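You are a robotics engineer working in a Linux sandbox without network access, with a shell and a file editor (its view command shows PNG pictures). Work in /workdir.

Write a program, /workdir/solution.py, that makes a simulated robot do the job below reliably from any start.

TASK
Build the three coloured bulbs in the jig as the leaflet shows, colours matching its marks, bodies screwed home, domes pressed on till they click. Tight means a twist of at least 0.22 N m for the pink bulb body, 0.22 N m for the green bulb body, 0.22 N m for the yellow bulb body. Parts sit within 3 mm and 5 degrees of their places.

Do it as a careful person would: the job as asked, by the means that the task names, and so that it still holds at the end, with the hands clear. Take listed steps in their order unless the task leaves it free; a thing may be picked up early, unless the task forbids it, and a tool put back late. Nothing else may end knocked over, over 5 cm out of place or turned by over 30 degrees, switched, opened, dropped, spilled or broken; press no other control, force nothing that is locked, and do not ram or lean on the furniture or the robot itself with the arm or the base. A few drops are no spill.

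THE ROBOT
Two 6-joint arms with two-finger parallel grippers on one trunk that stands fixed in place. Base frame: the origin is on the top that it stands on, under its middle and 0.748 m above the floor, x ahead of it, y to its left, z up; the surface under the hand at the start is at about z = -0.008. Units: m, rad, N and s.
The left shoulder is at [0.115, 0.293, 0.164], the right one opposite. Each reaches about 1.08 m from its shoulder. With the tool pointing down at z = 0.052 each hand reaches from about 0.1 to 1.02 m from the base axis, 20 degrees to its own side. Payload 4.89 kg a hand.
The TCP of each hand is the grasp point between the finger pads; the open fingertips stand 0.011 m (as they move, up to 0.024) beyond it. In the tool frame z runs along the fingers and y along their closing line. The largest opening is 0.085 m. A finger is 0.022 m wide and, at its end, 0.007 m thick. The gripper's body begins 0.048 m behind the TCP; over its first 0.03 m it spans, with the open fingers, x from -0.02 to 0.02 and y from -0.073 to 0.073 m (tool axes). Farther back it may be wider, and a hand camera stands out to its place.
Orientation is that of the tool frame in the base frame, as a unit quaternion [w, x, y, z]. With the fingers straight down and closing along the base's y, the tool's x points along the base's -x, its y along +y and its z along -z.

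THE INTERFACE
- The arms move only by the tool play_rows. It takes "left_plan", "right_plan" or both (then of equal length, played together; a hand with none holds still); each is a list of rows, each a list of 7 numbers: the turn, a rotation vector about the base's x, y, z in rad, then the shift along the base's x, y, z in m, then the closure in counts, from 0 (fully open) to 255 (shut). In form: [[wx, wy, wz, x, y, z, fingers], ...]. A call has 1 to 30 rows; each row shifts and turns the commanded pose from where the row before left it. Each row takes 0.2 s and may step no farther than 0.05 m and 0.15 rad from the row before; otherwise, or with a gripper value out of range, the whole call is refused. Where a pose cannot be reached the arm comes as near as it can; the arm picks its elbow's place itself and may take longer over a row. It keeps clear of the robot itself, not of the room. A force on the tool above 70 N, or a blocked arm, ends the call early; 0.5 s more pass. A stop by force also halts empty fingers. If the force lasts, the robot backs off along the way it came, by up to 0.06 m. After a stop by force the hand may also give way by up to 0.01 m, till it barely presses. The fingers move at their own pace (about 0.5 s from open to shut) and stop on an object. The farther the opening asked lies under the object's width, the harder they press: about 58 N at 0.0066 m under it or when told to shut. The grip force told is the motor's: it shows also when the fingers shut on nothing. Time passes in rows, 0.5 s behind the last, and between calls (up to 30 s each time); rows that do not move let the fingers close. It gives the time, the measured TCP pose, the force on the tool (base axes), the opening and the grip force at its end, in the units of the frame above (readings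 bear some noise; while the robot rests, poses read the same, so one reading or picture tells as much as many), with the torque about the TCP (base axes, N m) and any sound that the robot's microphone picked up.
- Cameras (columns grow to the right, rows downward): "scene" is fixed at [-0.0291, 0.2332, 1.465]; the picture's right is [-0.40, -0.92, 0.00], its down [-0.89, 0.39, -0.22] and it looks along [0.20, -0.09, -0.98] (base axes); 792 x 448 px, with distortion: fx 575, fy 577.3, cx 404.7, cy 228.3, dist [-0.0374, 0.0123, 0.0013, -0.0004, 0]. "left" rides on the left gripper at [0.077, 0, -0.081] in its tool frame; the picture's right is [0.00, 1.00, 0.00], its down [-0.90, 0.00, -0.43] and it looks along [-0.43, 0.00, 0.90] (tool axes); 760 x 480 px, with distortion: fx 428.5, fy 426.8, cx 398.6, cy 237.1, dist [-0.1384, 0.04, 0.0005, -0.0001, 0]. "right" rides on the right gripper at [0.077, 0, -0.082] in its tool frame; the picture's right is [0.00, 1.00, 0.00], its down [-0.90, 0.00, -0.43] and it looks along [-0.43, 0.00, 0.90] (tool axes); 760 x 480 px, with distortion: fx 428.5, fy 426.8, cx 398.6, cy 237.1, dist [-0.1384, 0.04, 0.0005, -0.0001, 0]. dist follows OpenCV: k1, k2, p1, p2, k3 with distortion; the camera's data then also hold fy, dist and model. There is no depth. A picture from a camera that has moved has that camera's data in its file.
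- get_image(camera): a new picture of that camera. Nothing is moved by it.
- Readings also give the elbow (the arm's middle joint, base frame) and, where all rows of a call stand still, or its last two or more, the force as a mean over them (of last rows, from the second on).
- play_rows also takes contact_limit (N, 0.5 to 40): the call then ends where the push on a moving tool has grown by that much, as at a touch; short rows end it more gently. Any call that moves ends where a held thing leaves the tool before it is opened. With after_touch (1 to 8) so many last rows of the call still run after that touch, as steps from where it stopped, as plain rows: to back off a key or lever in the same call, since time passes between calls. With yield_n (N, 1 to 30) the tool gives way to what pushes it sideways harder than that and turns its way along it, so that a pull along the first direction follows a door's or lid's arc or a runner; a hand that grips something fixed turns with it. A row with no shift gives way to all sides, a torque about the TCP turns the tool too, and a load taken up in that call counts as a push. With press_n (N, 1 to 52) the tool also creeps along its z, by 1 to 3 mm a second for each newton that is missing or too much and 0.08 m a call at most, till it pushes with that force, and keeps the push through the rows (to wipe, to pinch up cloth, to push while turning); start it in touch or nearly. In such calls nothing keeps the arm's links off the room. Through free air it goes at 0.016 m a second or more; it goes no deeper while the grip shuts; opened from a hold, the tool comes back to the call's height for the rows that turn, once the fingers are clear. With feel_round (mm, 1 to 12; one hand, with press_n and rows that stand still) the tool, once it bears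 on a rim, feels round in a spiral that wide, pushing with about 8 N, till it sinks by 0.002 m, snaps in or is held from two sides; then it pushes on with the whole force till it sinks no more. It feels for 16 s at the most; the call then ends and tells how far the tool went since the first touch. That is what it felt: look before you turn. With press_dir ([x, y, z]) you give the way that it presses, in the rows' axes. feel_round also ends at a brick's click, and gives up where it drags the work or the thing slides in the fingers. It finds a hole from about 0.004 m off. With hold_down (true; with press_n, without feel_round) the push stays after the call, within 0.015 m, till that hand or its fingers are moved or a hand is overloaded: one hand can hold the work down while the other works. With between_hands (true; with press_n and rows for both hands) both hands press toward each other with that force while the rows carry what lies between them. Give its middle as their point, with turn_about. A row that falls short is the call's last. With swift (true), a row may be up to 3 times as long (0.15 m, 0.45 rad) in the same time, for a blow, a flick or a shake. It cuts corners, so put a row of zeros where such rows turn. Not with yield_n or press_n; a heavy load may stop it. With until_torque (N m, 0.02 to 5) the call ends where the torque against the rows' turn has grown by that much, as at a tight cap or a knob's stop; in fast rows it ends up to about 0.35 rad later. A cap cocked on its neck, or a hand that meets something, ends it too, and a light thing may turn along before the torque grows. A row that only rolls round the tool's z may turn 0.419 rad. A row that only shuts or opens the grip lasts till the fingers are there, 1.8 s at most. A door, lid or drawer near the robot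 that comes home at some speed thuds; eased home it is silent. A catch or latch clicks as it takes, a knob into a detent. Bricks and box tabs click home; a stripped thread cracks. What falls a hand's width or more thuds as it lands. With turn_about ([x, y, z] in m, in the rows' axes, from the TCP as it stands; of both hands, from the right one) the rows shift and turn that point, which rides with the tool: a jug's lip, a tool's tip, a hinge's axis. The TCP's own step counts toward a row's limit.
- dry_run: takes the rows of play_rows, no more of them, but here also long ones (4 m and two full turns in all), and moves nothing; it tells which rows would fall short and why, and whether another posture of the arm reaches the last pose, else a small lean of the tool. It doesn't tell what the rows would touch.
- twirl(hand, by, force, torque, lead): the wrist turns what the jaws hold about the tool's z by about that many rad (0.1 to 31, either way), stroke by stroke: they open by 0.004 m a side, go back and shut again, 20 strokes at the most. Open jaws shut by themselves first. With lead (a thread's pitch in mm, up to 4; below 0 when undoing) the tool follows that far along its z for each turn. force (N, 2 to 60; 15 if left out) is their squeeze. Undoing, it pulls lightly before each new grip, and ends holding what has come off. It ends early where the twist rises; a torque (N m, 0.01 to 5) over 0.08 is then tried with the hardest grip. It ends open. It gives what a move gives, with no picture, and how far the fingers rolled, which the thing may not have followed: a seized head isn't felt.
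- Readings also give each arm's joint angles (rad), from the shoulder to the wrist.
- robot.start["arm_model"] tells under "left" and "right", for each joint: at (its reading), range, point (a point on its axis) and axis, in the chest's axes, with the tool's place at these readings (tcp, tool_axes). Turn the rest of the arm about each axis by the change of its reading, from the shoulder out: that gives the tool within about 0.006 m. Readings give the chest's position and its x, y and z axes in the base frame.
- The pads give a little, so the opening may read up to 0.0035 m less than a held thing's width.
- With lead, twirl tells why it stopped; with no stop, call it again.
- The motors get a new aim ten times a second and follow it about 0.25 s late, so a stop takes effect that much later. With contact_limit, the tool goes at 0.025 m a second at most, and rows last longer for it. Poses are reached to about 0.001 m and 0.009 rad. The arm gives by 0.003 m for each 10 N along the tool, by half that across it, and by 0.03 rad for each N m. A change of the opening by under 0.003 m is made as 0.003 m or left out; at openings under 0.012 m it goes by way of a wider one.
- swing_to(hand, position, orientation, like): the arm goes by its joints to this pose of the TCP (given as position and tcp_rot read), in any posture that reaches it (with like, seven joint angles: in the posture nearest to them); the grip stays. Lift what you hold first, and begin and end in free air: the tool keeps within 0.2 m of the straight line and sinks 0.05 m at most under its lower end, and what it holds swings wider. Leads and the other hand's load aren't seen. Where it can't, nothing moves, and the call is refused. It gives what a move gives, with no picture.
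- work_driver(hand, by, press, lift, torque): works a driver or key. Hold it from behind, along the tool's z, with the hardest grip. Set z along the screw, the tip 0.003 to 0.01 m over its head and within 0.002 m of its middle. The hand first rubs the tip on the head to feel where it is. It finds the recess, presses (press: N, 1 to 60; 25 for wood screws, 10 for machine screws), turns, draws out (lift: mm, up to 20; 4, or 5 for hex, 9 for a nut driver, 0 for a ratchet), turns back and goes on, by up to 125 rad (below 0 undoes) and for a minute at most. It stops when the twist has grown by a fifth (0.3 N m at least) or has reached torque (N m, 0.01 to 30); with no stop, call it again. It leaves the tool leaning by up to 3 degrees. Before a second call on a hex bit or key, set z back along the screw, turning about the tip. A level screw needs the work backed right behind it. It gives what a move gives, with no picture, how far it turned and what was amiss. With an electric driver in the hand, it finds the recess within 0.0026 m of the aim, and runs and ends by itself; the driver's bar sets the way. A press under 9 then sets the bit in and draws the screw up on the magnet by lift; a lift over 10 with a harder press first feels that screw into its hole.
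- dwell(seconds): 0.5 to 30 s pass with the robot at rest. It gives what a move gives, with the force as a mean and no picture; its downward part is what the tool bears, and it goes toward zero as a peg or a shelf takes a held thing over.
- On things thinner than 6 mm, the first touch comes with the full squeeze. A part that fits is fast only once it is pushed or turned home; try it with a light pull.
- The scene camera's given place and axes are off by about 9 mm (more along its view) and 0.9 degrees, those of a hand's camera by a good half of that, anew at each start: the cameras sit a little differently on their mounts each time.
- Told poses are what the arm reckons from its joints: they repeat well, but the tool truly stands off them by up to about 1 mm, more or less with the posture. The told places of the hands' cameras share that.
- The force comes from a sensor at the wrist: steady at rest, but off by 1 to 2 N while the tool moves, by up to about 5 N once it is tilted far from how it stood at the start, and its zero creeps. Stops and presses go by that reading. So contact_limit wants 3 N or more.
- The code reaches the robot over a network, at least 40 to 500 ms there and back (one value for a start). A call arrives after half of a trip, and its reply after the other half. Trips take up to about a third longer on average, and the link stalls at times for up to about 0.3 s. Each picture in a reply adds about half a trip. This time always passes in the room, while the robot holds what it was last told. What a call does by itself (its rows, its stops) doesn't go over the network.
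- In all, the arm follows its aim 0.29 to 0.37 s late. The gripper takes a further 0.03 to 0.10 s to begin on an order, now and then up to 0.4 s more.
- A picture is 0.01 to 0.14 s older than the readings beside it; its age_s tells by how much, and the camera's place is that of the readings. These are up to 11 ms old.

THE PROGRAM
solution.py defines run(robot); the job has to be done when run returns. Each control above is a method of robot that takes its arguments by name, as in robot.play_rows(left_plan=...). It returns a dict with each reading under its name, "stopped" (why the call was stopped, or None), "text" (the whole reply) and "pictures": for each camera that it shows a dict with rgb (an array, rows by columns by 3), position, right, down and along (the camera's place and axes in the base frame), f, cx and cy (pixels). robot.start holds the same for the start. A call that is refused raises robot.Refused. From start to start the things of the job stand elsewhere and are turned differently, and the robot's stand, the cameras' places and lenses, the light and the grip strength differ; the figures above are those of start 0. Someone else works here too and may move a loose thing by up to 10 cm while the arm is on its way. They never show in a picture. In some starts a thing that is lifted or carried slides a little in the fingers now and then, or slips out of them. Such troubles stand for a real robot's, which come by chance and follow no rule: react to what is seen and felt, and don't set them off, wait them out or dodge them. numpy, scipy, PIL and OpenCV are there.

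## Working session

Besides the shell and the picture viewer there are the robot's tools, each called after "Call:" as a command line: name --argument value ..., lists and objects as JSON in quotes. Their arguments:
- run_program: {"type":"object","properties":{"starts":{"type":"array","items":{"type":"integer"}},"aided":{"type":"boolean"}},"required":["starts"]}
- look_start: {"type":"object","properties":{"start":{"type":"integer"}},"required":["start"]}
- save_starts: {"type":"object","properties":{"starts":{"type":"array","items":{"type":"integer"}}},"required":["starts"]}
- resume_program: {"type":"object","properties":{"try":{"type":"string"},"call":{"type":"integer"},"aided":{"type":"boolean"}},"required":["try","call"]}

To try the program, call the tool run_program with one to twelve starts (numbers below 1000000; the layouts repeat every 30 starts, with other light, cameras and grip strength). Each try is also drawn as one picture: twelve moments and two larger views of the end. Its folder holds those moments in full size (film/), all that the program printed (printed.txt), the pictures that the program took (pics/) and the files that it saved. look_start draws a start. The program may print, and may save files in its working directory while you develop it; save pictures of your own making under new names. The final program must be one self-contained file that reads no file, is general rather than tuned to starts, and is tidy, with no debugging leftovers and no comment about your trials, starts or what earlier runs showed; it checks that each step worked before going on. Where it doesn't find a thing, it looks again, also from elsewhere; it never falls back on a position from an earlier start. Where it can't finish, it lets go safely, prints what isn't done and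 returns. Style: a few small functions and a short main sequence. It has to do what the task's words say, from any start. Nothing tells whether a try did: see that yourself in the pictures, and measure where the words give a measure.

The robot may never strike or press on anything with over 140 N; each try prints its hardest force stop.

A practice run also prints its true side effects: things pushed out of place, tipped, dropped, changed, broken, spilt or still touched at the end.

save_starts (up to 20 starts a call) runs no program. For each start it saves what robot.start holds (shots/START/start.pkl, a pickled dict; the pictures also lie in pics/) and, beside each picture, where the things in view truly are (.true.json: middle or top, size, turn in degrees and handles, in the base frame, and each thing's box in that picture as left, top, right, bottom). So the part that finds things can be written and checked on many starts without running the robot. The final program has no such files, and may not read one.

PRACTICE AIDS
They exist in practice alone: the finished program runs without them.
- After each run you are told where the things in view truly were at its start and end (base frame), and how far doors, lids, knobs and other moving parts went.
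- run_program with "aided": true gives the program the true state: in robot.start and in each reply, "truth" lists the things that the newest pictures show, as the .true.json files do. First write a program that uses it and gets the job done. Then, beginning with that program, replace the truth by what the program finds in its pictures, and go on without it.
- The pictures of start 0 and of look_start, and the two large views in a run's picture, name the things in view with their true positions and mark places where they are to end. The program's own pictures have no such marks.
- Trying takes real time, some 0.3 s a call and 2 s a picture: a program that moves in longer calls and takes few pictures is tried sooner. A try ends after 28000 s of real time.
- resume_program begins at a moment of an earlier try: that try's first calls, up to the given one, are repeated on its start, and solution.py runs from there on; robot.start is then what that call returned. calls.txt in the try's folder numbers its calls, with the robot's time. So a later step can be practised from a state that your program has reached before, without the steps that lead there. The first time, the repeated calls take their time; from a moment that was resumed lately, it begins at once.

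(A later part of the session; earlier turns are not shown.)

```bash
cd /workdir && cat src/00_head.py src/10_geometry.py src/15_parts.py src/20_arm.py
```

```text
"""Builds three coloured bulbs in the jig: bodies, drivers, heat sinks, light discs, domes."""
from contextlib import suppress
from dataclasses import dataclass, replace
from functools import cache, cached_property

import cv2
import numpy as np
from scipy.spatial.transform import Rotation

# ---------------------------------------------------------------- geometry

UP = np.array([0.0, 0.0, 1.0])
DOWNWARD = np.diag([-1.0, 1.0, -1.0])


def unit(v):
    return v / np.maximum(np.linalg.norm(v, axis=-1, keepdims=True), 1e-12)


def turn(axis, angle):
    """Rotation matrices about the x, y or z axis."""
    return Rotation.from_rotvec(np.multiply.outer(angle, np.eye(3)["xyz".index(axis)])).as_matrix()


def pose_of(position=(0, 0, 0), rotation=np.eye(3)):
    position = np.asarray(position, float)
    pose = np.zeros(np.broadcast_shapes(position.shape[:-1], rotation.shape[:-2]) + (4, 4))
    pose[..., :3, :3], pose[..., :3, 3], pose[..., 3, 3] = rotation, position, 1
    return pose


def moved(pose, change):
    """The pose turned about its own origin by change[:3] and shifted by change[3:]."""
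    return pose_of(pose[:3, 3] + change[3:], Rotation.from_rotvec(change[:3]).as_matrix() @ pose[:3, :3])


def change_between(a, b):
    return np.r_[Rotation.from_matrix(b[:3, :3] @ a[:3, :3].T).as_rotvec(), b[:3, 3] - a[:3, 3]]


def raised(pose, height):
    return pose_of(UP * height) @ pose


def to_world(pose, points):
    return points @ np.swapaxes(pose[..., :3, :3], -1, -2) + (pose[..., None, :3, 3] if pose.ndim > 2 else pose[:3, 3])


def to_local(pose, points):
    return (points - pose[:3, 3]) @ np.linalg.inv(pose[:3, :3]).T


def lean(pose):
    """Angle between the pose's z axis and straight up."""
    return np.arccos(np.clip(pose[..., 2, 2], -1, 1))


def distance_to(solid, points):
    """Signed distance to a box (pose, three half sizes) or a cylinder (pose, radius and half height)."""
    pose, half = solid
    p = abs(to_local(pose, points))
    if len(half) == 2:
        p = np.stack([np.hypot(p[..., 0], p[..., 1]), p[..., 2]], -1)
    out = p - half
    return np.linalg.norm(np.maximum(out, 0), axis=-1) + np.minimum(out.max(-1), 0)


# ---------------------------------------------------------------- the parts

COLOURS = ("pink", "green", "yellow")


@dataclass(frozen=True)
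class Grip:
    width: float
    height: float               # over the part's foot
    lowest: float               # the fingertips stay above this height
    squeeze: float = 0.011      # how far under the width the fingers aim


@dataclass(frozen=True, eq=False)
class Kind:
    """A turned part. Its outline lists radius and height in mm and the finish from there on, outside first."""
    name: str
    outline: tuple
    finish: str = ""            # by which it is spotted, besides its own colour
    leans: tuple = (0.0,)       # of its axis, in the ways that it can lie
    grips: tuple = ()           # the first is for building, the second for getting it out of a bad lie
    seat: float = 0.0           # of the placed part's foot over the table
    entry: float = 0.0          # how far over its seat the part is still free
    leeway: float = 0.004       # a touch this near to the seat's height means that the part is in
    travel: float = 0.0         # how far it sinks from its seat when it is made fast
    squashes: tuple = (0.0,)    # shares of its width that it may lose in the grip

    @cached_property
    def corners(self):
        return np.array([corner[:2] for corner in self.outline]) / 1000

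    @cached_property
    def normals(self):
        return unit(np.diff(self.corners, axis=0)[:, ::-1] * [1, -1])

    @cached_property
    def radius(self):
        return self.corners[:, 0].max()

    @cached_property
    def height(self):
        return self.corners[:, 1].max()

    @cached_property
    def section(self):
        """Where there is material, by height and radius in quarter millimetres."""
        image = np.zeros((400, 400), np.uint8)
        cv2.fillPoly(image, [np.int32(self.corners * 4000)], 1)
        return cv2.polylines(image, [np.int32(self.corners * 4000)], False, 0, 3) > 0

    def distance(self, points):
        """From points in the part's frame to its surface."""
        flat = np.stack([np.hypot(points[..., 0], points[..., 1]), points[..., 2]], -1)[..., None, :] - self.corners[:-1]
        sides = np.diff(self.corners, axis=0)
        share = np.clip((flat * sides).sum(-1) / (sides ** 2).sum(-1), 0, 1)
        return np.linalg.norm(flat - share[..., None] * sides, axis=-1).min(-1)


BODY = Kind("bulb body", (
    (0, 0, "dull"), (8, 0, "dull"), (11.9, 4.3, "dull"), (12.4, 17, "pale"), (16.5, 34, "pale"), (27.4, 51.2, "own"),
    (28.3, 61.8, "white"), (19.9, 61.8, "pale"), (18, 55.4, "pale"), (10, 35.2, "pale"), (10, 26, "pale"), (0, 26, "")),
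    finish="white", leans=(0, 1.2, np.pi), grips=(Grip(0.0555, 0.058, 0.044), Grip(0.024, 0.011, 0.003)),
    seat=0.0276, entry=0.019, travel=0.0058)
DRIVER = Kind("bulb driver", (
    (0, 0, "blue"), (8.5, 0, "blue"), (9.8, 1.4, "blue"), (9.8, 26.5, "blue"), (8.5, 28, "blue"), (6.1, 28, "pale"), (6, 44, "dull"),
    (6, 48.5, "pale"), (6, 51, "pale"), (4.6, 53, "pale"), (0, 53, "")),
    finish="blue", leans=(0, np.pi / 2), grips=(Grip(0.012, 0.043, 0.038), Grip(0.0194, 0.02, 0.012)),
    seat=0.048, entry=0.04, leeway=0.0055)
SINK = Kind("heat sink", (
    (7.2, 0, "white"), (18, 0, "dull"), (19.4, 5.6, "white"), (23, 5.6, "dull"), (23, 13.05, "pale"), (21.55, 15, "white"),
    (6.3, 15, "dull"), (7.2, 0, "")),
    finish="white", leans=(0, np.pi / 2, np.pi), grips=(Grip(0.0455, 0.01, 0.0075),), seat=0.0781, entry=0.027, leeway=0.003)
DISC = Kind("light disc", (
    (6.5, 0, "own"), (19.9, 0, "own"), (20.2, 3, "own"), (9.6, 3, "pale"), (9.65, 12.1, "white"), (6.35, 12.1, "dull"), (6.5, 0, "")),
    leans=(0, 2.4, np.pi), grips=(Grip(0.0192, 0.008, 0.0045), Grip(0.04, 0.0015, 0.0015)), seat=0.093, entry=0.012)
DOME = Kind("bulb dome", (
    (26, 0, "own"), (28.3, 0, "own"), (29.2, 5.5, "own"), (29.3, 15, "own"), (27.9, 22.8, "own"), (25.7, 27.9, "own"), (22.9, 33, "own"),
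    (15.1, 39.4, "own"), (7, 41.8, "own"), (0, 42.3, "own"), (0, 40, "own"), (20, 32, "own"), (26.5, 12, "own"), (26, 0, "")),
    leans=(0, 1.9, 2.8), grips=(Grip(0.0555, 0.011, 0.003, 0.004),), seat=0.085, entry=0.025, travel=0.0013,
    squashes=(0.015, 0.035, 0.055, 0.075, 0.095, 0.115))
SOCKET = Kind("socket", (
    (0, 12, "dark"), (30, 12, "dark"), (30, 14, "dull"), (19.8, 22.2, "dark"), (20, 43, "dull"), (15.1, 43, "dark"), (14, 21.8, "dull"),
    (0, 21.8, "")))
RING = Kind("ring", ((0, 6, "wood"), (17.8, 6, "dark"), (17.8, 26, "pale"), (13.8, 26, "dark"), (13.8, 6, "wood"), (0, 6, "")))


def swept(outline, angles):
    """Radius and height, turned about the z axis."""
    radius, height, angles = np.broadcast_arrays(outline[..., 0], outline[..., 1], angles)
    return np.stack([radius * np.cos(angles), radius * np.sin(angles), height], -1)


@dataclass(eq=False)
class Thing:
    kind: Kind
    colour: str
    pose: np.ndarray            # origin in the middle of the foot, z along the axis
    score: float = 0.0

    @property
    def name(self):
        return f"{self.colour} {self.kind.name}".strip()

    @property
    def middle(self):
        return to_world(self.pose, UP * self.kind.height / 2)

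    def solids(self):
        """A stack of three cylinders that covers the thing."""
        radii, heights = self.kind.corners.T
        levels = np.linspace(0, self.kind.height, 4)
        wide = [radii[(heights > a - 0.009) & (heights < b + 0.007)].max() for a, b in zip(levels, levels[1:])]
        return [(self.pose @ pose_of(UP * (a + levels[1] / 2)), (r, levels[1] / 2)) for a, r in zip(levels, wide)]

    def hull(self):
        return to_world(self.pose, swept(self.kind.corners[1:10, None], np.arange(10) * np.pi / 5).reshape(-1, 3))

    def hides(self, points, eye):
        points, eye = to_local(self.pose, points), to_local(self.pose, eye)
        rays = unit(eye - points)
        nearest = ((UP * self.kind.height / 2 - points) * rays).sum(1)
        along = np.maximum(nearest[:, None] + np.arange(-0.042, 0.042, 0.001), 0.001)
        x, y, z = 4000 * (points[:, None] + along[..., None] * rays[:, None]).T
        return self.kind.section[tuple(np.clip([z, np.hypot(x, y)], 0, 399).astype(int))].any(0)

    def contour(self, view, others=()):
        """Points on the edges that the view should show, and the edges' directions there."""
        corners, normals = self.kind.corners, self.kind.normals
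        eye = to_local(self.pose, view.pose[:3, 3])
        bearing = np.arctan2(eye[1], eye[0])
        gain, bar = normals[:, 0] * np.hypot(eye[0], eye[1]), (normals * (corners[:-1] - [0, eye[2]])).sum(1)
        points, directions = [], []
        for i, (a, b) in enumerate(zip(corners, corners[1:])):
            angles = np.linspace(-np.pi, np.pi, int(a[0] * 2500), endpoint=False)
            before, after = gain[i - 1] * np.cos(angles) > bar[i - 1], gain[i] * np.cos(angles) > bar[i]
            sharp = normals[i - 1] @ normals[i] < 0.3 or self.kind.outline[i - 1][2] != self.kind.outline[i][2]
            angles = bearing + angles[before | after if sharp else before ^ after]
            points.append(swept(a, angles))
            directions.append(swept(np.array([1, 0]), angles + np.pi / 2))
            if abs(bar[i]) < abs(gain[i]) and a[0] + b[0] > 0:
                line = np.linspace(a, b, int(np.linalg.norm(b - a) * 400) + 2)[1:-1]
                for angle in bearing + np.arccos(bar[i] / gain[i]) * np.array([-1, 1]):
                    points.append(swept(line, angle))
                    directions.append(swept(unit(b - a) + 0 * line, angle))
        points, directions = to_world(self.pose, np.vstack(points)), np.vstack(directions) @ self.pose[:3, :3].T
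        seen = view.locate(points)[2]
        for thing in (self, *others):
            seen[seen] = ~thing.hides(points[seen], view.pose[:3, 3])
        return points[seen], directions[seen]


# ---------------------------------------------------------------- the arms' shape (the left mirrors the right)

MIRROR = {"right": np.eye(4), "left": np.diag([1.0, -1.0, 1.0, 1.0])}
HUB = np.array([0.06, -0.42, 0.1637])
UPPER_ARM, FOREARM, SIDESTEP, WRIST, TOOL = 0.425, 0.392, 0.134, 0.1, 0.242
JOINT_RANGE = np.array([[-2.9, -1.5, 0.3, -1.0, 0.3, -2.95], [2.9, 1.85, 2.8, 4.6, 2.84, 2.95]])
CAMERA_AT, CAMERA_ALONG = np.array([0.077, 0, -0.081]), np.array([-0.43, 0, 0.903])
MAST = [(pose_of([0, 0, 0.04]), (0.055, 0.05)),
        (pose_of([-0.02, 0, 0.1]), (0.095, 0.03, 0.02)),
        (pose_of([-0.097, 0, 0.5], turn("y", -0.225)), (0.025, 0.42))]
MAST_BALLS = np.vstack([[0, 0, 0.03, 0.05], np.linspace([-0.09, 0, 0.1, 0.03], [0.05, 0, 0.1, 0.03], 6),
                        np.linspace([-0.01, 0, 0.12, 0.022], [-0.1, 0, 0.5, 0.022], 16)])


def tool_pose(side, joints):
    swing, lift, elbow, pitch, yaw, roll = np.moveaxis(np.asarray(joints, float), -1, 0)
    slope = lift + elbow - pitch
    out = UPPER_ARM * np.sin(lift) + FOREARM * np.sin(lift + elbow) + WRIST * np.cos(slope)
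    high = UPPER_ARM * np.cos(lift) + FOREARM * np.cos(lift + elbow) - WRIST * np.sin(slope)
    wrist = pose_of(np.stack([out, SIDESTEP + 0 * out, high], -1),
                    turn("y", slope) @ turn("x", np.pi / 2 - yaw) @ turn("z", -roll) @ DOWNWARD)
    return MIRROR[side] @ pose_of(HUB, turn("z", swing)) @ wrist @ pose_of(UP * TOOL) @ MIRROR[side]


def joints_for(side, poses):
    """Elbow-up joint angles for each tool pose, and whether the arm reaches it."""
    poses = MIRROR[side] @ poses @ MIRROR[side]
    x, y, z = (poses[:, :3, 3] - TOOL * poses[:, :3, 2] - HUB).T
    radius = np.maximum(np.hypot(x, y), SIDESTEP)
    swing = (np.arctan2(y, x) - np.arcsin(SIDESTEP / radius) + np.pi) % (2 * np.pi) - np.pi
    r = turn("z", -swing) @ poses[:, :3, :3] @ DOWNWARD
    slope = np.arctan2(r[:, 0, 2], r[:, 2, 2])
    out, high = np.sqrt(radius ** 2 - SIDESTEP ** 2) - WRIST * np.cos(slope), z + WRIST * np.sin(slope)
    elbow = np.arccos(np.clip((out ** 2 + high ** 2 - UPPER_ARM ** 2 - FOREARM ** 2) / (2 * UPPER_ARM * FOREARM), -1, 1))
    lift = np.arctan2(out, high) - np.arctan2(FOREARM * np.sin(elbow), UPPER_ARM + FOREARM * np.cos(elbow))
    joints = np.stack([swing, lift, elbow, lift + elbow - slope, np.arccos(np.clip(-r[:, 1, 2], -1, 1)),
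                       -np.arctan2(r[:, 1, 0], r[:, 1, 1])], -1)
    return joints, (radius > 0.17) & ((joints > JOINT_RANGE[0]) & (joints < JOINT_RANGE[1])).all(-1)


def arm_balls(side, joints):
    """Centres and radii of balls that cover the arm; the first 14 are its column, shoulder and upper arm."""
    swing, lift, elbow, pitch = joints.T[:4]
    across, zero = np.array([0.0, 1.0, 0.0]), np.zeros((len(joints), 3))
    bend = turn("y", lift)[..., 2] * UPPER_ARM
    end = bend + turn("y", lift + elbow)[..., 2] * FOREARM
    knuckle, ahead = end + SIDESTEP * across, turn("y", lift + elbow - pitch)[..., 0]
    links = [(zero - 0.15 * UP, zero, 0.078, 4), (zero + 0.08 * across, zero + 0.15 * across, 0.068, 2),
             (zero + 0.138 * across, bend + 0.138 * across, 0.058, 8), (bend + 0.15 * across, bend, 0.068, 3),
             (bend, end, 0.048, 8), (end - 0.015 * across, knuckle, 0.046, 4),
             (knuckle - 0.02 * ahead, knuckle + WRIST * ahead, 0.046, 3)]
    centres = np.concatenate([np.linspace(a, b, n, axis=1) for a, b, _, n in links], 1)
    radii = np.concatenate([[radius] * n for _, _, radius, n in links])
    return to_world(MIRROR[side] @ pose_of(HUB, turn("z", swing)), centres), radii


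def fingertip(opening):
    """How far the fingertips stand beyond the TCP."""
    return np.sqrt(0.057 ** 2 - (opening / 2 - 0.005) ** 2) - 0.0328


def hand_balls(opening):
    """Rows of x, y, z, radius in the tool frame that cover the gripper and its camera."""
    y, tip = opening / 2, fingertip(opening)
    finger = [(x, y + 0.0037, tip - back, 0.0045) for x in (-0.0075, 0, 0.0075) for back in (0.0042, 0.012)]
    finger += [(x * wide, y + out, tip - back, radius) for x in (-1, 1) for wide, out, back, radius in
               ((0.005, 0.007, 0.022, 0.008), (0.004, 0.01, 0.034, 0.011), (0.006, 0.015, 0.048, 0.015))]
    finger += [(0, 0.024 + 0.75 * y, tip - 0.066, 0.02), (0, 0.043 + 0.25 * y, -0.066, 0.021)]
    stem = [(0, 0, z, 0.042) for z in np.linspace(-0.09, -0.26, 6)]
    camera = [(0.05, 0, -0.115, 0.025), (0.085, -0.012, -0.094, 0.026), (0.085, 0.012, -0.094, 0.026)]
    return np.vstack([finger, np.array(finger) * [1, -1, 1, 1], stem, camera])
```

```bash
cd /workdir && cat src/30_view.py src/35_match.py src/40_fixtures.py
```

```text
# ---------------------------------------------------------------- pictures

HUES = {"pink": (332, 21, 0.3), "green": (132, 42, 0.27), "yellow": (48, 13, 0.5), "blue": (226, 24, 0.36), "wood": (24, 24, 0.22)}
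FINISHES = (*HUES, "mark", "white", "pale", "dull", "dark")
SHADES, SHADE_STEP = (120, 27, 20), np.float32([3, 0.03, 0.08])


def ramp(value, middle, width):
    return np.clip((value - middle) / width + 0.5, 0, 1)


def balanced(rgb):
    """The picture scaled so that the grey table top reads 1 in each channel."""
    pixels = rgb[:300:6, ::6].reshape(-1, 3) + 1.0
    grey = np.median(pixels[np.ptp(pixels, axis=1) < 0.3 * pixels.max(1)], 0)
    for _ in range(3):
        ratio = np.log(pixels / grey)
        plain = (np.ptp(ratio, axis=1) < 0.15) & (pixels.mean(1) < 175)
        grey = np.median(pixels[plain], 0) if plain.any() else grey
    return ((rgb + 1.0) / grey).astype(np.float32)


def shades_of(image):
    """Each pixel's hue, saturation and value as one number."""
    hsv = cv2.cvtColor(cv2.GaussianBlur(image, (0, 0), 0.7), cv2.COLOR_RGB2HSV)
    steps = np.minimum(hsv / SHADE_STEP, np.array(SHADES) - 1).astype(np.uint8)
    return np.ravel_multi_index(cv2.split(steps), SHADES).astype(np.uint16)


@cache
def finish_table():
    """How well each shade fits each finish, from 0 to 1."""
    hue, saturation, value = ((np.indices(SHADES).reshape(3, -1).T + 0.5) * SHADE_STEP).T
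    saturation = saturation * ramp(value, 0.25, 0.3)
    hues = [ramp(abs((hue - middle + 180) % 360 - 180), span, -8) * ramp(saturation, least, 0.12)
            for middle, span, least in HUES.values()]
    dull, bright = ramp(saturation, 0.33, -0.12), ramp(value, 1.35, 0.4)
    return np.stack([*hues, np.max(hues[:3], 0), dull * bright, dull * ramp(value, 0.7, 0.4), dull, 1 - bright], -1)


class View:
    """A picture from a hand's camera."""

    def __init__(self, hand, picture):
        self.hand, self.lens = hand, {key: picture[key] for key in ("f", "fy", "cx", "cy", "dist")}
        axes = Rotation.from_matrix(np.transpose([picture["right"], picture["down"], picture["along"]])).as_matrix()
        self.told = pose_of(picture["position"], axes)
        centres, radii = hand.balls(hand.pose[None], hand.opening)
        self.robot_balls = np.vstack([np.c_[centres[0], radii][:-9], MAST_BALLS])
        image = balanced(picture["rgb"])
        self.size = np.array(image.shape[1::-1])
        self.shades = shades_of(image)
        tones = np.log(cv2.GaussianBlur(image, (0, 0), 0.8) + 1)
        self.tones = (2000 * tones - 1300 * tones.mean(-1, keepdims=True)).astype(np.int16)
        self.mount()

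    def mount(self):
        """Take over what is known of the camera's true seat, and note how far each pixel sees past the robot."""
        self.pose = self.told @ moved(np.eye(4), self.hand.camera_error)
        self.free_mm = np.full(self.size[::-1], 30000, np.int16)
        depths = to_local(self.pose, self.robot_balls[:, :3])[:, 2]
        for depth, ball in sorted(zip(depths, self.robot_balls), key=lambda pair: -pair[0]):
            if depth > 1.3 * ball[3]:
                radius = int(self.lens["f"] * (ball[3] + 0.001) / depth)
                cv2.circle(self.free_mm, self.project(ball[:3]).astype(int).tolist(), radius, 1000 * (depth - ball[3] / 2), -1)

    def project(self, points, pose=None):
        local = to_local(self.pose if pose is None else pose, points)
        flat = local[..., :2] / np.maximum(local[..., 2:], 0.01)
        k1, k2, p1, p2, _ = self.lens["dist"]
        square = np.minimum(flat[..., :1] ** 2 + flat[..., 1:] ** 2, 4)
        bent = flat * (1 + square * (k1 + k2 * square) + 2 * (flat @ [[p2], [p1]])) + square * [p2, p1]
        return bent * [self.lens["f"], self.lens["fy"]] + [self.lens["cx"], self.lens["cy"]]

    def locate(self, points):
        """Row and column of each point, and whether it is in sight."""
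        pixels = self.project(points) + 0.5
        inside = np.clip(pixels, 3, self.size - 4)
        column, row = inside[..., 0].astype(int), inside[..., 1].astype(int)
        depth = (points - self.pose[:3, 3]) @ self.pose[:3, 2]
        return row, column, (inside == pixels).all(-1) & (1000 * depth < self.free_mm[row, column])

    def edges(self, points, directions, reach):
        """For model edges: the picture's best edge within so many pixels, its normal, its offset and its strength."""
        pixels = self.project(points)
        normals = unit((self.project(points + 1e-4 * directions) - pixels)[:, ::-1] * [1, -1])
        offsets = np.arange(-reach - 1, reach + 1.1, 0.5)
        grid = (pixels[:, None] + offsets[:, None] * normals[:, None]).astype(np.float32)
        tones = cv2.remap(self.tones, grid, None, cv2.INTER_LINEAR, borderMode=cv2.BORDER_REPLICATE) / 1000
        slope = np.linalg.norm(tones[:, 2:] - tones[:, :-2], axis=-1)
        before, here, after = slope[:, :-2], slope[:, 1:-1], slope[:, 2:]
        strength = here * (here > before) * (here >= after)
        best = np.arange(len(points)), (strength / (1 + 2 * (offsets[2:-2] / reach) ** 2)).argmax(1)
        offset = (offsets[2:-2] + np.clip(0.25 * (after - before) / (abs(2 * here - before - after) + 1e-9), -0.25, 0.25))[best]
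        return pixels + offset[:, None] * normals, normals, offset, ramp(strength[best], 0.03, 0.03)

    def patches(self, finish, height):
        """Middles of the patches with that finish, taken to lie at that height."""
        mask = np.uint8(finish_table()[:, FINISHES.index(finish)] > 0.5)[self.shades]
        _, _, stats, middles = cv2.connectedComponentsWithStats(mask)
        matrix = np.array([[self.lens["f"], 0, self.lens["cx"]], [0, self.lens["fy"], self.lens["cy"]], [0, 0, 1]])
        flat = cv2.undistortPoints(np.nan_to_num(middles)[:, None], matrix, np.array(self.lens["dist"], float))[:, 0]
        rays = np.c_[flat, np.ones(len(flat))] @ self.pose[:3, :3].T
        depths = (height - self.pose[2, 3]) / np.minimum(rays[:, 2], -0.1)
        areas = stats[:, 4] * (depths / self.lens["f"]) ** 2
        return (self.pose[:3, 3] + depths[:, None] * rays)[(areas > 7e-5) & (areas < 0.006) & (stats[:, 4] > 25)]


# ---------------------------------------------------------------- matching shapes to pictures

TELLING = {"pale": 0.25, "dull": 0.1}
# How far a fit may turn and shift a thing.
FREE = np.array([0.2, 0.2, 0.2, 0.01, 0.01, 0.01])
UPRIGHT = np.array([1e-5, 1e-5, 1e-5, 0.01, 0.01, 0.003])
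ON_TABLE = np.array([1e-5, 1e-5, 1e-5, 0.005, 0.005, 1e-5])
GRIPPED = np.array([0.005, 0.01, 1e-5, 0.002, 0.001, 0.0005])
SLIDING = np.array([0.04, 0.2, 0.04, 0.006, 0.002, 0.006])


def pattern(spots):
    """Arrays of place, normal, finish and weight from a list of such spots."""
    places, normals, finishes, weights = zip(*spots)
    return np.array(places), np.array(normals), np.array([*map(FINISHES.index, finishes)]), np.array(weights) / sum(weights)


@cache
def part_pattern(kind, colour):
    spots = []
    for a, b, normal, (_, _, finish) in zip(kind.corners, kind.corners[1:], kind.normals, kind.outline):
        area = (a[0] + b[0]) * np.linalg.norm(b - a) * TELLING.get(finish, 1)
        count = int(30 * area / kind.radius ** 2)
        for i in range(count if normal[0] > -0.1 else 0):
            spots.append((swept(a + (b - a) * (i + 0.5) / count, 2.4 * i), swept(normal, 2.4 * i), finish.replace("own", colour), 1))
    return pattern(spots)


def agreement(spots, poses, views):
    """For each pose, the share of the pattern that the views show with the right finish."""
    places, normals, finishes, weights = spots
    places, normals = to_world(poses, places), normals @ np.swapaxes(poses[..., :3, :3], -1, -2)
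    right, total = np.zeros(poses.shape[:-2]), 0.02 * max(len(views), 1) ** 0.5
    for view in views:
        row, column, seen = view.locate(places)
        weight = weights * seen * np.maximum(np.einsum("...i,...i", unit(view.pose[:3, 3] - places), normals), 0)
        right = right + (weight * finish_table()[view.shades[row, column], finishes]).sum(-1)
        total = total + weight.sum(-1)
    return right / total


def climb(rate, guesses, spread, rounds=8):
    """The best-rated row that is found by scattering ever closer round the best guesses."""
    rng = np.random.default_rng(0)
    for i in range(rounds):
        ratings = np.concatenate([rate(guesses[first:first + 1000]) for first in range(0, len(guesses), 1000)])
        best = guesses[np.argsort(-ratings)[:10]]
        guesses = np.vstack([best, np.repeat(best, 7, 0) + rng.normal(size=(70, len(spread))) * spread * 0.7 ** i])
    return best[0]


def sightings(thing, views, reach, others=()):
    """For each view: points of the thing's edges in its own frame, where the view shows them, and weighted normals."""
    for view in views:
        points, directions = thing.contour(view, others)
        if len(points):
            pixels, normals, _, strength = view.edges(points, directions, reach)
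            yield view, to_local(thing.pose, points), pixels, normals * strength[:, None]


def adjusted(misses, guess, spread, scale):
    """One robust least-squares step on misses in pixels, for unknowns that should lie within the spread of zero."""
    base = misses(guess)
    slopes = np.transpose([(misses(guess + 1e-3 * step) - base) * 1e3 for step in np.diag(spread)])
    step = np.zeros(len(guess))
    for _ in range(6):
        weighted = slopes.T / (1 + ((base + slopes @ step) / scale) ** 2) / (3 * scale) ** 2
        step = -np.linalg.solve(weighted @ slopes + np.eye(len(guess)), weighted @ base + guess / spread)
    return guess + step * spread


def fitted(thing, views, spread, others=(), axes=np.eye(3), reaches=(6, 4, 2.5, 2)):
    """The thing with its edges laid on those in the views; the spread tells how far it may turn and shift along the axes."""
    def pose(change):
        return moved(thing.pose, (change.reshape(2, 3) @ axes.T).ravel())

    def misses(change):
        return np.concatenate([[0], *(((view.project(to_world(pose(change), points)) - pixels) * normals).sum(1)
                                      for view, points, pixels, normals in seen)])
    found, change = replace(thing), np.zeros(6)
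    for reach in reaches:
        seen = list(sightings(found, views, reach, others))
        change = adjusted(misses, change, np.array(spread), reach / 3)
        found.pose = pose(change)
    found.score = support(found, views, others)
    return found


def best_of(things):
    return max(things, key=lambda thing: thing.score)


def support(thing, views, others=(), strictness=1.0):
    """The share of the thing's edges that the views show."""
    hits, count = 0, 10
    for view in views:
        points, directions = thing.contour(view, others)
        if len(points):
            leeway = (0.8 + 0.12 / np.linalg.norm(thing.middle - view.pose[:3, 3])) / strictness
            _, _, offset, strength = view.edges(points, directions, 3)
            hits, count = hits + strength @ ramp(abs(offset), leeway, -1), count + len(points)
    return hits / count


def shows(thing, finish, views):
    """The share of the thing's faces with that finish that have it in the views."""
    places, normals, finishes, weights = part_pattern(thing.kind, thing.colour)
    return agreement((places, normals, finishes, 10 * weights * (finishes == FINISHES.index(finish))), thing.pose, views)


def resting(kind, rows, table):
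    """Poses from rows of the middle's x and y, the gap to the table, and the axis's lean and heading."""
    x, y, gap, tilt, heading = np.moveaxis(rows, -1, 0)
    radii, heights = kind.corners.T
    low = (np.multiply.outer(np.cos(tilt), heights - kind.height / 2) - np.multiply.outer(abs(np.sin(tilt)), radii)).min(-1)
    middle = np.stack([x, y, table + np.clip(gap, 0, 0.045) - low], -1)
    return pose_of(middle, turn("z", heading) @ turn("y", tilt)) @ pose_of(-UP * kind.height / 2)


def part_near(kind, colour, point, views, table):
    """The best account that the views give of such a part lying about there."""
    around = point + 0.02 * np.vstack([np.eye(3), -np.eye(3)])
    views = sorted((view for view in views if view.locate(point)[2]),
                   key=lambda view: np.linalg.norm(view.pose[:3, 3] - point) - view.locate(around)[2].mean())[:5]
    spots, stereo, found = part_pattern(kind, colour), len(views) > 1, [Thing(kind, colour, pose_of(point))]
    for tilt in kind.leans:
        lying = 0 < tilt < np.pi
        spread = np.array([0.006, 0.006, 0.004 * stereo, 0.15 * lying, 0.3])
        guesses = np.random.default_rng(0).normal(size=(500 if lying else 150, 5)) * spread * [2, 2, 1, 1, 20]
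        best = climb(lambda rows: agreement(spots, resting(kind, rows, table), views), guesses + [*point[:2], 0, tilt, 0], spread)
        thing = Thing(kind, colour, resting(kind, best, table))
        if agreement(spots, thing.pose, views) > 0.35:
            thing = fitted(thing, views, (FREE if lying else UPRIGHT) * [1, 1, 1, 1, 1, max(stereo, 0.1)])
            thing.score *= min(1, 0.2 + 1.6 * shows(thing, colour or kind.finish, views))
            found.append(thing)
    return max(found, key=lambda thing: thing.score - 0.04 * (lean(thing.pose) > 0.01))


def overlap(a, b):
    return min(distance_to(solid, inner.middle) for outer, inner in ((a, b), (b, a)) for solid in outer.solids()) < 0.004


def find_parts(kind, colour, count, views, table, possible):
    """Up to so many parts of a kind and colour that the views show at possible places."""
    finishes = {colour or kind.finish, kind.finish or colour}
    seeds = [Thing(kind, colour, pose_of([x, y, table])) for finish in sorted(finishes) for view in views
             for x, y, _ in view.patches(finish, table + 0.6 * kind.height)]
    seeds = [seed for seed in seeds if possible(seed)]
    rating = agreement(part_pattern(kind, colour), np.reshape([seed.pose for seed in seeds], (-1, 4, 4)), views)
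    found, tried = [], []
    for seed in (seeds[i] for i in np.argsort(-rating)):
        sure = [thing for thing in found if thing.score > 0.65]
        if len(sure) == count:
            break
        if not any(overlap(seed, thing) for thing in sure) and all(np.linalg.norm(seed.middle - old) > 0.02 for old in tried):
            tried.append(seed.middle)
            thing = part_near(kind, colour, seed.middle, views, table)
            if thing.score > 0.48 and possible(thing) and all(thing.score > old.score for old in found if overlap(thing, old)):
                found = [old for old in found if not overlap(thing, old)] + [thing]
    return sorted(found, key=lambda thing: -thing.score)[:count]


# ---------------------------------------------------------------- the jig, the rack and the leaflet

SOCKETS = [pose_of([0, y, 0]) for y in (0.1, 0, -0.1)]
RINGS = [pose_of([0, y, 0]) for y in (0.08, 0, -0.08)]
MARK = np.array([(-0.0377, y, 0.0122) for y in (-0.014, -0.005, 0.005, 0.014)])
SLANT = turn("y", -1.08)
DRAWN_JIGS = ((0.046, 0.15), (0.046, 0.05), (0.058, -0.05), (0.06, -0.15), (0.072, -0.15))


def board_spots(half, height):
    """Wood just inside the edge of a board and none just outside."""
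    border = [(x, y, x, 0) for x in (-1, 1) for y in np.linspace(-0.9, 0.9, 8)] + [(x, y, 0, y) for x in (-0.6, 0, 0.6) for y in (-1, 1)]
    return [((x * half[0] + out * dx, y * half[1] + out * dy, height), UP, finish, weight)
            for x, y, dx, dy in border for out, finish, weight in ((-0.006, "wood", 1), (0.01, "dull", 0.4))]


def mark_spots(socket, finish):
    return [(point, UP, finish, 1.5) for point in to_world(socket, MARK)]


JIG = (pattern(board_spots((0.044, 0.16), 0.012) + [spot for socket in SOCKETS for spot in mark_spots(socket, "mark")]),
       [(pose_of(), (0.044, 0.16, 0.012))] + [(socket, half) for socket in SOCKETS for half in ((0.029, 0.018), (0.02, 0.043))])
RACK = (pattern(board_spots((0.029, 0.12), 0.006) + [((0, y, 0.006), UP, "wood", 2) for y in (-0.11, -0.04, 0.04, 0.11)]),
        [(pose_of(), (0.029, 0.12, 0.006))] + [(ring, (0.018, 0.026)) for ring in RINGS])
LEAFLET = (pattern([(SLANT @ [x, y, 0], SLANT[:, 2], "white", 1) for x in (0.008, 0.022, 0.11, 0.25) for y in np.linspace(-0.2, 0.2, 7)]
                   + [(SLANT @ [x, y + dy, 0], SLANT[:, 2], "wood", 1) for x, y in DRAWN_JIGS for dy in (-0.038, -0.014, 0.014, 0.038)]
                   + [(SLANT @ [x, y, 0], UP, "dark", 1) for x in (0.01, 0.05, 0.1, 0.15) for y in (-0.225, 0.225)]
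                   + [((x, y, 0), UP, "dark", 0.7) for x in (-0.012, -0.04) for y in np.linspace(-0.2, 0.2, 7)]),
           [(pose_of(SLANT @ [0.15, 0, -0.08], turn("y", -1.14)), (0.175, 0.23, 0.093))])


def find_fixture(fixture, views, table, where=lambda points: True, step=0.015):
    """Pose of a fixture whose front faces the robot, and how well the views agree with it."""
    def poses(rows):
        return pose_of(rows * [1, 1, 0] + UP * table, turn("z", rows[..., 2]))
    guesses = np.mgrid[0.1:0.8:step, -0.5:0.5:1.5 * step, -1.2:1.21:10 * step].reshape(3, -1).T
    guesses = guesses[where(guesses * [1, 1, 0])].reshape(-1, 3)
    best = poses(climb(lambda rows: agreement(fixture[0], poses(rows), views), guesses, [0.012, 0.02, 0.1], 12))
    return best, agreement(fixture[0], best, views)


def find_rack(views, jig):
    """The rack's pose: roughly by its board, then exactly by its rings."""
    def by_jig(points):
        return abs(distance_to((jig, JIG[1][0][1]), points) - 0.09) < 0.06
    rack, _ = find_fixture(RACK, views, jig[2, 3], by_jig, 0.012)
    rings = [fitted(Thing(RING, "", rack @ ring), views, ON_TABLE, reaches=(10, 8, 5, 3, 2)).pose[:3, 3] for ring in RINGS]
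    x, y, _ = rings[0] - rings[-1]
    return pose_of(np.mean(rings, 0), turn("z", np.arctan2(-x, y)))


def mark_colour(socket, views):
    return max(COLOURS, key=lambda colour: agreement(pattern(mark_spots(socket, colour)), np.eye(4), views))


def calibrate(hand, views, jig):
    """Find the true seat of the hand's camera together with the jig's pose, from views of the jig from many sides."""
    def misses(x):
        pose, mount = moved(jig, x[6:]), moved(np.eye(4), x[:6])
        return np.concatenate([((view.project(to_world(pose @ socket, points), view.told @ mount) - pixels) * normals).sum(1)
                               for socket, (view, points, pixels, normals) in seen])
    spread, x = np.array([0.02, 0.02, 0.02, 0.01, 0.01, 0.01, 1e-5, 1e-5, 0.05, 0.02, 0.02, 0.02]), np.zeros(12)
    shown = [find_fixture(JIG, [view], jig[2, 3], lambda p: np.linalg.norm(p - jig[:3, 3], axis=1) < 0.035)[0] for view in views]
    for reach in (10, 8, 5, 3, 2, 2):
        seen = [(socket, sighting) for view, pose in zip(views, shown) for socket in SOCKETS
                for sighting in sightings(Thing(SOCKET, "", pose @ socket), [view], reach)]
        x = adjusted(misses, x, spread, reach / 3)
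        hand.camera_error, shown = x[:6], [moved(jig, x[6:])] * len(views)
        for view in views:
            view.mount()
    if np.median(abs(misses(x))) > 0.7:
        raise Trouble(f"the {hand.side} camera does not show the jig clearly")
    return shown[0]
```

```bash
cd /workdir && cat src/50_hand.py src/60_bench.py
```

```text
# ---------------------------------------------------------------- moving a hand

WIDE = 0.085
PARKED = np.array([-2.75, -0.35, 1.95, 1.6, np.pi / 2, 0])


class Trouble(Exception):
    """A step did not work."""


def gap(centres, radii, other_centres, other_radii):
    apart = np.linalg.norm(centres[:, :, None] - other_centres[:, None], axis=-1)
    return (apart - radii[:, None] - other_radii).min((1, 2))


def viewpoint(point, heading, distance, tilt):
    """Tool pose whose camera looks at the point, facing the heading; a tilt of 0.44 looks straight down."""
    rotation = turn("z", heading) @ turn("y", tilt) @ DOWNWARD
    return pose_of(point - rotation @ (CAMERA_AT + CAMERA_ALONG * distance), rotation)


class Hand:
    def __init__(self, bench, side):
        self.bench, self.side = bench, side
        self.aim, self.free_moves = self.pose, 1
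        self.closure = 0.0
        self.load = None            # the held thing, with its pose in the tool's frame
        self.grip = None            # by which it is held
        self.camera_error = np.zeros(6)

    def read(self, name):
        return np.array(self.bench.reading[f"{self.side}_{name}"])

    @property
    def pose(self):
        return pose_of(self.read("position"), Rotation.from_quat(np.roll(self.read("tcp_rot"), -1)).as_matrix())

    @property
    def opening(self):
        return float(self.read("opening"))

    @property
    def other(self):
        return next(hand for hand in self.bench.hands if hand is not self)

    def is_at(self, pose, leeway=0.006):
        return np.linalg.norm(self.pose[:3, 3] - pose[:3, 3]) < leeway

    def balls(self, poses, opening):
        centres, radii = arm_balls(self.side, joints_for(self.side, poses)[0])
        hand = hand_balls(opening)
        return np.concatenate([centres, to_world(poses, hand[:, :3])], 1), np.r_[radii, hand[:, 3]]

    def clearance(self, poses, opening, load=None, ignore=(), other_at=None):
        """Room left round the arm, the hand and its load at each pose; below zero where the pose can't be taken."""
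        room = np.full(len(poses), -1.0)
        usable = joints_for(self.side, poses)[1]
        if not usable.any():
            return room
        other_at = tool_pose(self.other.side, PARKED) if other_at is None else other_at
        centres, radii = self.balls(poses[usable], opening)
        gaps = [gap(centres[:, 25:], radii[25:], centres[:, :14], radii[:14]) - 0.02,
                gap(centres[:, -3:], radii[-3:], centres[:, 17:25], radii[17:25]) - 0.015,
                (gap(centres[:, 6:], radii[6:], *self.other.balls(other_at[None], self.other.opening)) - 0.012) / 2]
        centres, radii = centres[:, 6:], radii[6:] + 0.008 * (radii[6:] > 0.024)
        gaps.append(np.sign((centres[:, 8:, 2] - radii[8:]).min(1) - self.bench.table - self.bench.headroom))
        if load is not None:
            carried = to_world(poses[usable], load.hull())
            centres, radii = np.concatenate([centres, carried], 1), np.r_[radii, np.full(carried.shape[1], 0.002)]
        gaps += [(distance_to(solid, centres) - radii).min(1) for solid in self.bench.solids(ignore)]
        room[usable] = np.min(gaps, 0)
        return room

    def look(self):
        return View(self, self.bench.robot.get_image(camera=self.side)["pictures"][self.side])

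    def track_aim(self, goal, stopped):
        """Rows count from the commanded pose, which is not told: it is averaged from the poses measured in free air."""
        miss = change_between(goal, self.pose)
        held_back = not stopped and self.read("force") @ unit(miss[3:]) > 4.5
        upset = stopped or np.linalg.norm(miss * [0.1, 0.1, 0.1, 1, 1, 1]) > 0.0025
        self.free_moves = 0 if upset else min(self.free_moves + 1, 5)
        self.aim = goal if held_back else moved(goal, miss / max(self.free_moves, 1))

    def play(self, poses, **options):
        """Run through the poses, one a row. Returns False if the move was stopped early."""
        for first in range(0, len(poses), 30):
            part = [self.aim, *poses[first:first + 30]]
            rows = [[*map(float, change_between(a, b)), self.closure] for a, b in zip(part, part[1:])]
            stopped = self.bench.play_rows(**{f"{self.side}_plan": rows}, **options)
            self.track_aim(part[-1], stopped)
            if self.load and "left the tool" in (stopped or ""):
                raise Trouble(f"the {self.load.name} slipped out of the {self.side} hand")
            if stopped:
                return False
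        return True

    def line(self, pose, step):
        change = change_between(self.aim, pose)
        count = int(max(np.linalg.norm(change[:3]) / 0.14, np.linalg.norm(change[3:]) / step)) + 1
        return [moved(self.aim, change * (i + 1) / count) for i in range(count)]

    def slide(self, pose, step=0.02):
        self.arrive(self.line(pose, step))

    def feel(self, pose, step=0.004, limit=5):
        """Move slowly in a straight line. Returns True if the hand touched something on the way."""
        touched = not self.play(self.line(pose, step), contact_limit=limit)
        if not touched and not self.is_at(pose, 0.005 + limit / 2000):
            raise Trouble(f"the {self.side} hand does not reach there")
        return touched

    def arrive(self, poses):
        if not self.play([*poses, poses[-1], poses[-1]]) or not self.is_at(poses[-1]):
            raise Trouble(f"the {self.side} hand did not arrive: {self.bench.reading['stopped'] or 'it fell short'}")

    def open_to(self, width):
        self.closure = float(np.clip(255 * (1 - width / WIDE), 0, 255))
        self.play([self.aim])

    def holds(self):
        return abs(self.opening - self.grip.width) < 0.005 and self.read("finger_force") > 2

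    def is_laden(self):
        return self.load is not None and self.opening > 0.004 and self.read("finger_force") > 2

    def close_on(self, grip):
        self.grip = grip
        self.open_to(grip.width - grip.squeeze)
        self.play([self.aim] * 2)
        if not self.holds():
            raise Trouble(f"the {self.side} fingers did not close on the part")

    def travel(self, goal):
        self.arrive(Router(self, goal).way())

    def rise(self):
        if self.aim[2, 3] < 0.16:
            with suppress(Trouble):
                self.travel(raised(self.aim, 0.17 - self.aim[2, 3]))

    def park(self):
        rest = tool_pose(self.side, PARKED)
        if not self.is_at(rest, 0.02):
            self.rise()
            self.travel(rest)

    def look_from(self, poses):
        """Views from those of the poses that the hand can get to."""
        views = []
        for pose in poses:
            if self.clearance(pose[None], self.opening)[0] > 0.012:
                self.other.park()
                with suppress(Trouble):
                    self.travel(pose)
                    views.append(self.look())
        return views


class Router:
    """Finds a way for a hand that is clear of everything known."""

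    def __init__(self, hand, goal):
        self.hand, self.ends = hand, np.array([hand.aim, goal])
        self.tight = np.maximum(self.room(self.ends), -0.01) - 0.003

    def joints(self, poses):
        return joints_for(self.hand.side, np.array(poses))[0]

    def room(self, poses):
        return self.hand.clearance(poses, self.hand.opening, self.hand.load, other_at=self.hand.other.pose)

    def sweep(self, stops):
        """Poses, a row apart, that join the stops with the joints turning evenly and the height changing evenly."""
        joints, poses = self.joints(stops), []
        for a, b, start, end in zip(joints, joints[1:], stops, stops[1:]):
            rough = tool_pose(self.hand.side, np.linspace(a, b, 9))
            changes = np.array([change_between(p, q) for p, q in zip(rough, rough[1:])]).reshape(-1, 2, 3)
            count = int(8 * (np.linalg.norm(changes, axis=2) / [0.135, 0.036]).max()) + 2
            leg = tool_pose(self.hand.side, np.linspace(a, b, count))
            leg[:, 2, 3] = np.linspace(start[2, 3], end[2, 3], count)
            poses += [*leg[1:], leg[-1]]
        return np.array(poses)

    def clear(self, stops, margin):
        """Whether the way keeps the margin; near its ends it may be as tight as they are."""
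        if not joints_for(self.hand.side, np.array(stops[1:]))[1].all():
            return False
        poses = self.sweep(stops)
        poses = np.array([moved(a, change_between(a, b) * share) for a, b in zip([stops[0], *poses], poses) for share in (0.5, 1)])
        away = np.linalg.norm(poses[:, None, :3, 3] - self.ends[:, :3, 3], axis=2)
        needed = np.minimum(margin, (self.tight + 0.15 * np.maximum(away - 0.03, 0)).min(1))
        return all((self.room(poses[i::4]) >= needed[i::4]).all() for i in (1, 3, 0, 2))

    def plain_routes(self):
        """Lists of stops from here to the goal: low ones first, and with the arm folded where it swings far."""
        here, goal = self.ends
        start, end = self.joints(self.ends)
        folded = [tool_pose(self.hand.side, [joints[0], *PARKED[1:5], joints[5]]) for joints in np.linspace(start, end, 7)]
        detours = [[], [folded[3]], [folded[1], folded[5]]]
        for detour in detours[::-1] if abs(end[0] - start[0]) > 2 else detours:
            yield [here, *detour, goal]
            for height in (0.08, 0.11, 0.14, 0.17, 0.21, 0.26, 0.33, 0.42):
                up, down = ([raised(pose, height - pose[2, 3])] if pose[2, 3] < height else [] for pose in self.ends)
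                yield [here, *up, *detour, *down, goal]

    def winding_route(self):
        """Stops found by growing trees of clear moves from both ends until they meet."""
        rng, trees = np.random.default_rng(0), [[[end]] for end in self.ends]
        middle = (self.joints(self.ends).mean(0) + PARKED * [0, 1, 1, 1, 1, 0]) / [1, 2, 2, 2, 2, 1]
        for i in range(400):
            target, grown = middle + rng.normal(size=6) * [0.9, 0.4, 0.4, 0.5, 0.2, 1], []
            for tree, stride in zip(trees[::1 - 2 * (i % 2)], (0.5, np.inf)):
                towards = target - self.joints([stops[-1] for stops in tree])
                lengths = np.linalg.norm(towards * [1, 1, 1, 0.7, 0.5, 0.3], axis=1)
                near = lengths.argmin()
                target = target - towards[near] * max(0, 1 - stride / lengths[near])
                stops = tree[near] + [tool_pose(self.hand.side, target)]
                if not self.clear(stops[-2:], 0.004):
                    break
                tree.append(stops)
                grown.append(stops)
            if len(grown) == 2:
                return trees[0][-1] + trees[1][-1][-2::-1]
        raise Trouble(f"the {self.hand.side} arm finds no clear way")

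    def way(self):
        if self.tight[1] < -0.005:
            raise Trouble(f"the {self.hand.side} hand has no room there")
        plain = (stops for margin in (0.015, 0.004) for stops in self.plain_routes() if self.clear(stops, margin))
        return self.sweep(next(plain, None) or self.winding_route())


# ---------------------------------------------------------------- what stands where

STAGES = (BODY, DRIVER, SINK, DISC, DOME)
PARTS = [(kind, colour, 1) for kind in (DOME, DISC, BODY) for colour in COLOURS] + [(DRIVER, "", 3), (SINK, "", 3)]
# Looks for the right hand: x and y of the point looked at, and the heading. The left hand mirrors them.
SURVEY = [(0.4, -0.55, -1.05), (0.35, -0.5, 1.75), (0.5, -0.15, 3.14), (0.35, -0.1, 1.57), (0.43, -0.05, 0),
          (0.15, 0.1, 0.52), (0, 0.25, 0)]
OUTSKIRTS = [(-0.17, -0.62, -2.4), (0.08, -0.7, -1.57), (0.4, -0.7, -0.7), (0.7, -0.5, 0), (0.3, -0.4, 0), (0.05, -0.12, 1.57)]
SECOND_SURVEY = [(x + 0.03, y + 0.1, heading + 0.4) for x, y, heading in OUTSKIRTS + SURVEY]
JIG_LOOKS = [(-1.57, 0.75), (-1.57, 0.05), (0, 0), (0, 0.85), (1.57, 0.75), (1.57, 0.05), (3.14, 0), (3.14, 0.8)]


def walls(depth):
    return [(pose_of([depth + 1, 0, 0]), (1, 2, 2))] + [(pose_of([0, y, 0]), (2, 1, 2)) for y in (-2.02, 2.02)]


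class Bench:
    def __init__(self, robot):
        self.robot, self.reading, self.replies = robot, robot.start, []
        self.hands = [Hand(self, "left"), Hand(self, "right")]
        self.knocks = 0
        self.table = -0.005
        self.headroom = 0.12        # kept over the table while its things are unknown
        self.fixed = [(pose_of([0.72, 0, 0.1]), (0.19, 0.52, 0.175))] + walls(0.76)
        self.loose = []
        self.bulbs = {}             # by colour: the socket and the parts built on it

    def play_rows(self, **arguments):
        try:
            self.reading = self.robot.play_rows(**arguments)
        except self.robot.Refused as refusal:
            raise Trouble(f"a move was refused: {refusal}") from refusal
        self.replies.append(self.reading["text"])
        self.knocks += "passed its limit" in (self.reading["stopped"] or "") and "contact_limit" not in arguments
        return self.reading["stopped"]

    @property
    def middle(self):
        return np.mean([bulb[0].middle for bulb in self.bulbs.values()], 0)

    def things(self):
        return self.loose + [part for bulb in self.bulbs.values() for part in bulb[1:]]

    def around(self, thing):
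        return [other for other in self.things() if other is not thing and np.linalg.norm(other.middle - thing.middle) < 0.12]

    def solids(self, ignore=()):
        return MAST + self.fixed + [solid for thing in self.things() if thing not in ignore for solid in thing.solids()]

    def survey(self, looks):
        return [view for hand in self.hands[::-1] for view in hand.look_from(
            MIRROR[hand.side] @ viewpoint(np.array([x, y, 0]), heading, 0.45, 0.3) @ MIRROR[hand.side] for x, y, heading in looks)]

    def look_round(self, point):
        """Views of a point from several sides."""
        views = []
        for distance, tilt, headings in ((0.33, 0, (-2.4, -0.8, 0.8, 2.4)), (0.36, 0.7, (-1.6, 0, 1.6, 3.1)), (0.42, -0.2, (-1.6, 0, 1.6, 3.1))):
            for hand in sorted(self.hands, key=lambda hand: np.linalg.norm(hand.pose[:3, 3] - point)):
                if sum(view.locate(point)[2] for view in views) < 3:
                    views += hand.look_from(viewpoint(point, heading, distance, tilt) for heading in headings)
        return views

    def find_fixtures(self, views):
        jig, jig_score = find_fixture(JIG, views, self.table)
        beyond = (pose_of(jig[:3, 3] + [0.28, 0, 0]), (0.14, 0.25, 1))
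        leaflet, leaflet_score = find_fixture(LEAFLET, views, self.table, lambda points: distance_to(beyond, points) < 0, 0.012)
        if min(jig_score, leaflet_score) < 0.55:
            raise Trouble("the jig or the leaflet is not to be seen")
        return leaflet, jig

    def note_fixtures(self, *poses):
        self.fixed = [(pose @ part, half) for pose, (_, solids) in zip(poses, (LEAFLET, JIG, RACK)) for part, half in solids]
        self.fixed += walls(poses[0][0, 3] + 0.2)

    def explore(self):
        """Find the fixtures, set both cameras right on the jig, and find the parts."""
        for hand in self.hands:
            hand.slide(raised(hand.aim, 0.36 - hand.aim[2, 3]))
        views = self.survey(SURVEY)
        try:
            leaflet, jig = self.find_fixtures(views)
        except Trouble:
            views += self.survey(SECOND_SURVEY)
            leaflet, jig = self.find_fixtures(views)
        self.note_fixtures(leaflet, jig)
        for hand in self.hands:
            close = hand.look_from(jig @ viewpoint(UP * 0.02, heading, 0.29, tilt) for heading, tilt in JIG_LOOKS)
            jig = calibrate(hand, close + [view for view in views if view.hand is hand and view.locate(jig[:3, 3])[2]], jig)
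            views += close
        for view in views:
            view.mount()
        self.table = leaflet[2, 3] = jig[2, 3]
        self.note_fixtures(leaflet, jig, find_rack([view for view in views if view.locate(jig[:3, 3])[2]], jig))
        self.bulbs = {mark_colour(jig @ socket, views): [Thing(SOCKET, "", jig @ socket)] for socket in SOCKETS}
        if len(self.bulbs) < len(SOCKETS):
            raise Trouble("the jig's marks can't be told apart")
        if self.notice(views):
            self.notice(views + self.survey(OUTSKIRTS))
        self.headroom = 0.001

    def possible(self, thing):
        x, y, z = thing.middle
        return (-0.15 < x < 0.9 and abs(y) < 0.9 and z > self.table and distance_to(self.fixed[0], thing.middle) > 0
                and not any(overlap(thing, other) for other in self.around(thing)))

    def missing(self, kind, colour, count):
        return count - sum(thing.kind is kind and thing.colour == colour for thing in self.things())

    def notice(self, views):
        """Add the missing parts that the views show. Returns how many are still missing."""
        for kind, colour, count in PARTS:
            if self.missing(kind, colour, count):
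                self.loose += find_parts(kind, colour, self.missing(kind, colour, count), views, self.table, self.possible)
        for thing in self.loose:
            if lean(thing.pose) < 0.1:
                height = thing.pose[2, 3] if thing.pose[2, 3] > self.table + 0.0035 else self.table
                thing.pose = pose_of([*thing.middle[:2], height])
        return sum(self.missing(*part) for part in PARTS)

    def seat(self, bulb, kind):
        """The pose of such a part when it is put on the bulb."""
        return pose_of([*bulb[:2][-1].pose[:2, 3], self.table + kind.seat])

    def notice_on_bulbs(self, lost, views):
        """Add the lost part if it lies on one of the bulbs."""
        found = []
        for bulb in self.bulbs.values():
            top = to_world(bulb[-1].pose, UP * bulb[-1].kind.height)
            found.append(part_near(lost.kind, lost.colour, top, views, top[2] - 0.02))
            if len(bulb) == STAGES.index(lost.kind) + 1:
                guesses = [replace(lost, pose=raised(self.seat(bulb, lost.kind), up)) for up in (-lost.kind.travel, 0.004, 0.012)]
                found += [fitted(guess, views, FREE / 2, self.around(guess), reaches=(12, 8, 5, 3, 2)) for guess in guesses]
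        found = [thing for thing in found if thing.score > 0.55 and (not lost.colour or shows(thing, lost.colour, views) > 0.2)
                 and not any(other.kind is lost.kind and overlap(thing, other) for other in self.things())]
        self.loose += sorted(found, key=lambda thing: thing.score)[-1:]

    def search(self, lost, point):
        """Look for a lost part round a point, then all over the table."""
        known, views = len(self.loose), self.look_round(point)
        self.notice(views)
        if len(self.loose) == known:
            views += self.look_round(self.middle + UP * 0.04)
            self.notice_on_bulbs(lost, views)
        for looks in (SURVEY, OUTSKIRTS):
            if len(self.loose) == known:
                views += self.survey(looks)
                self.notice(views)
```

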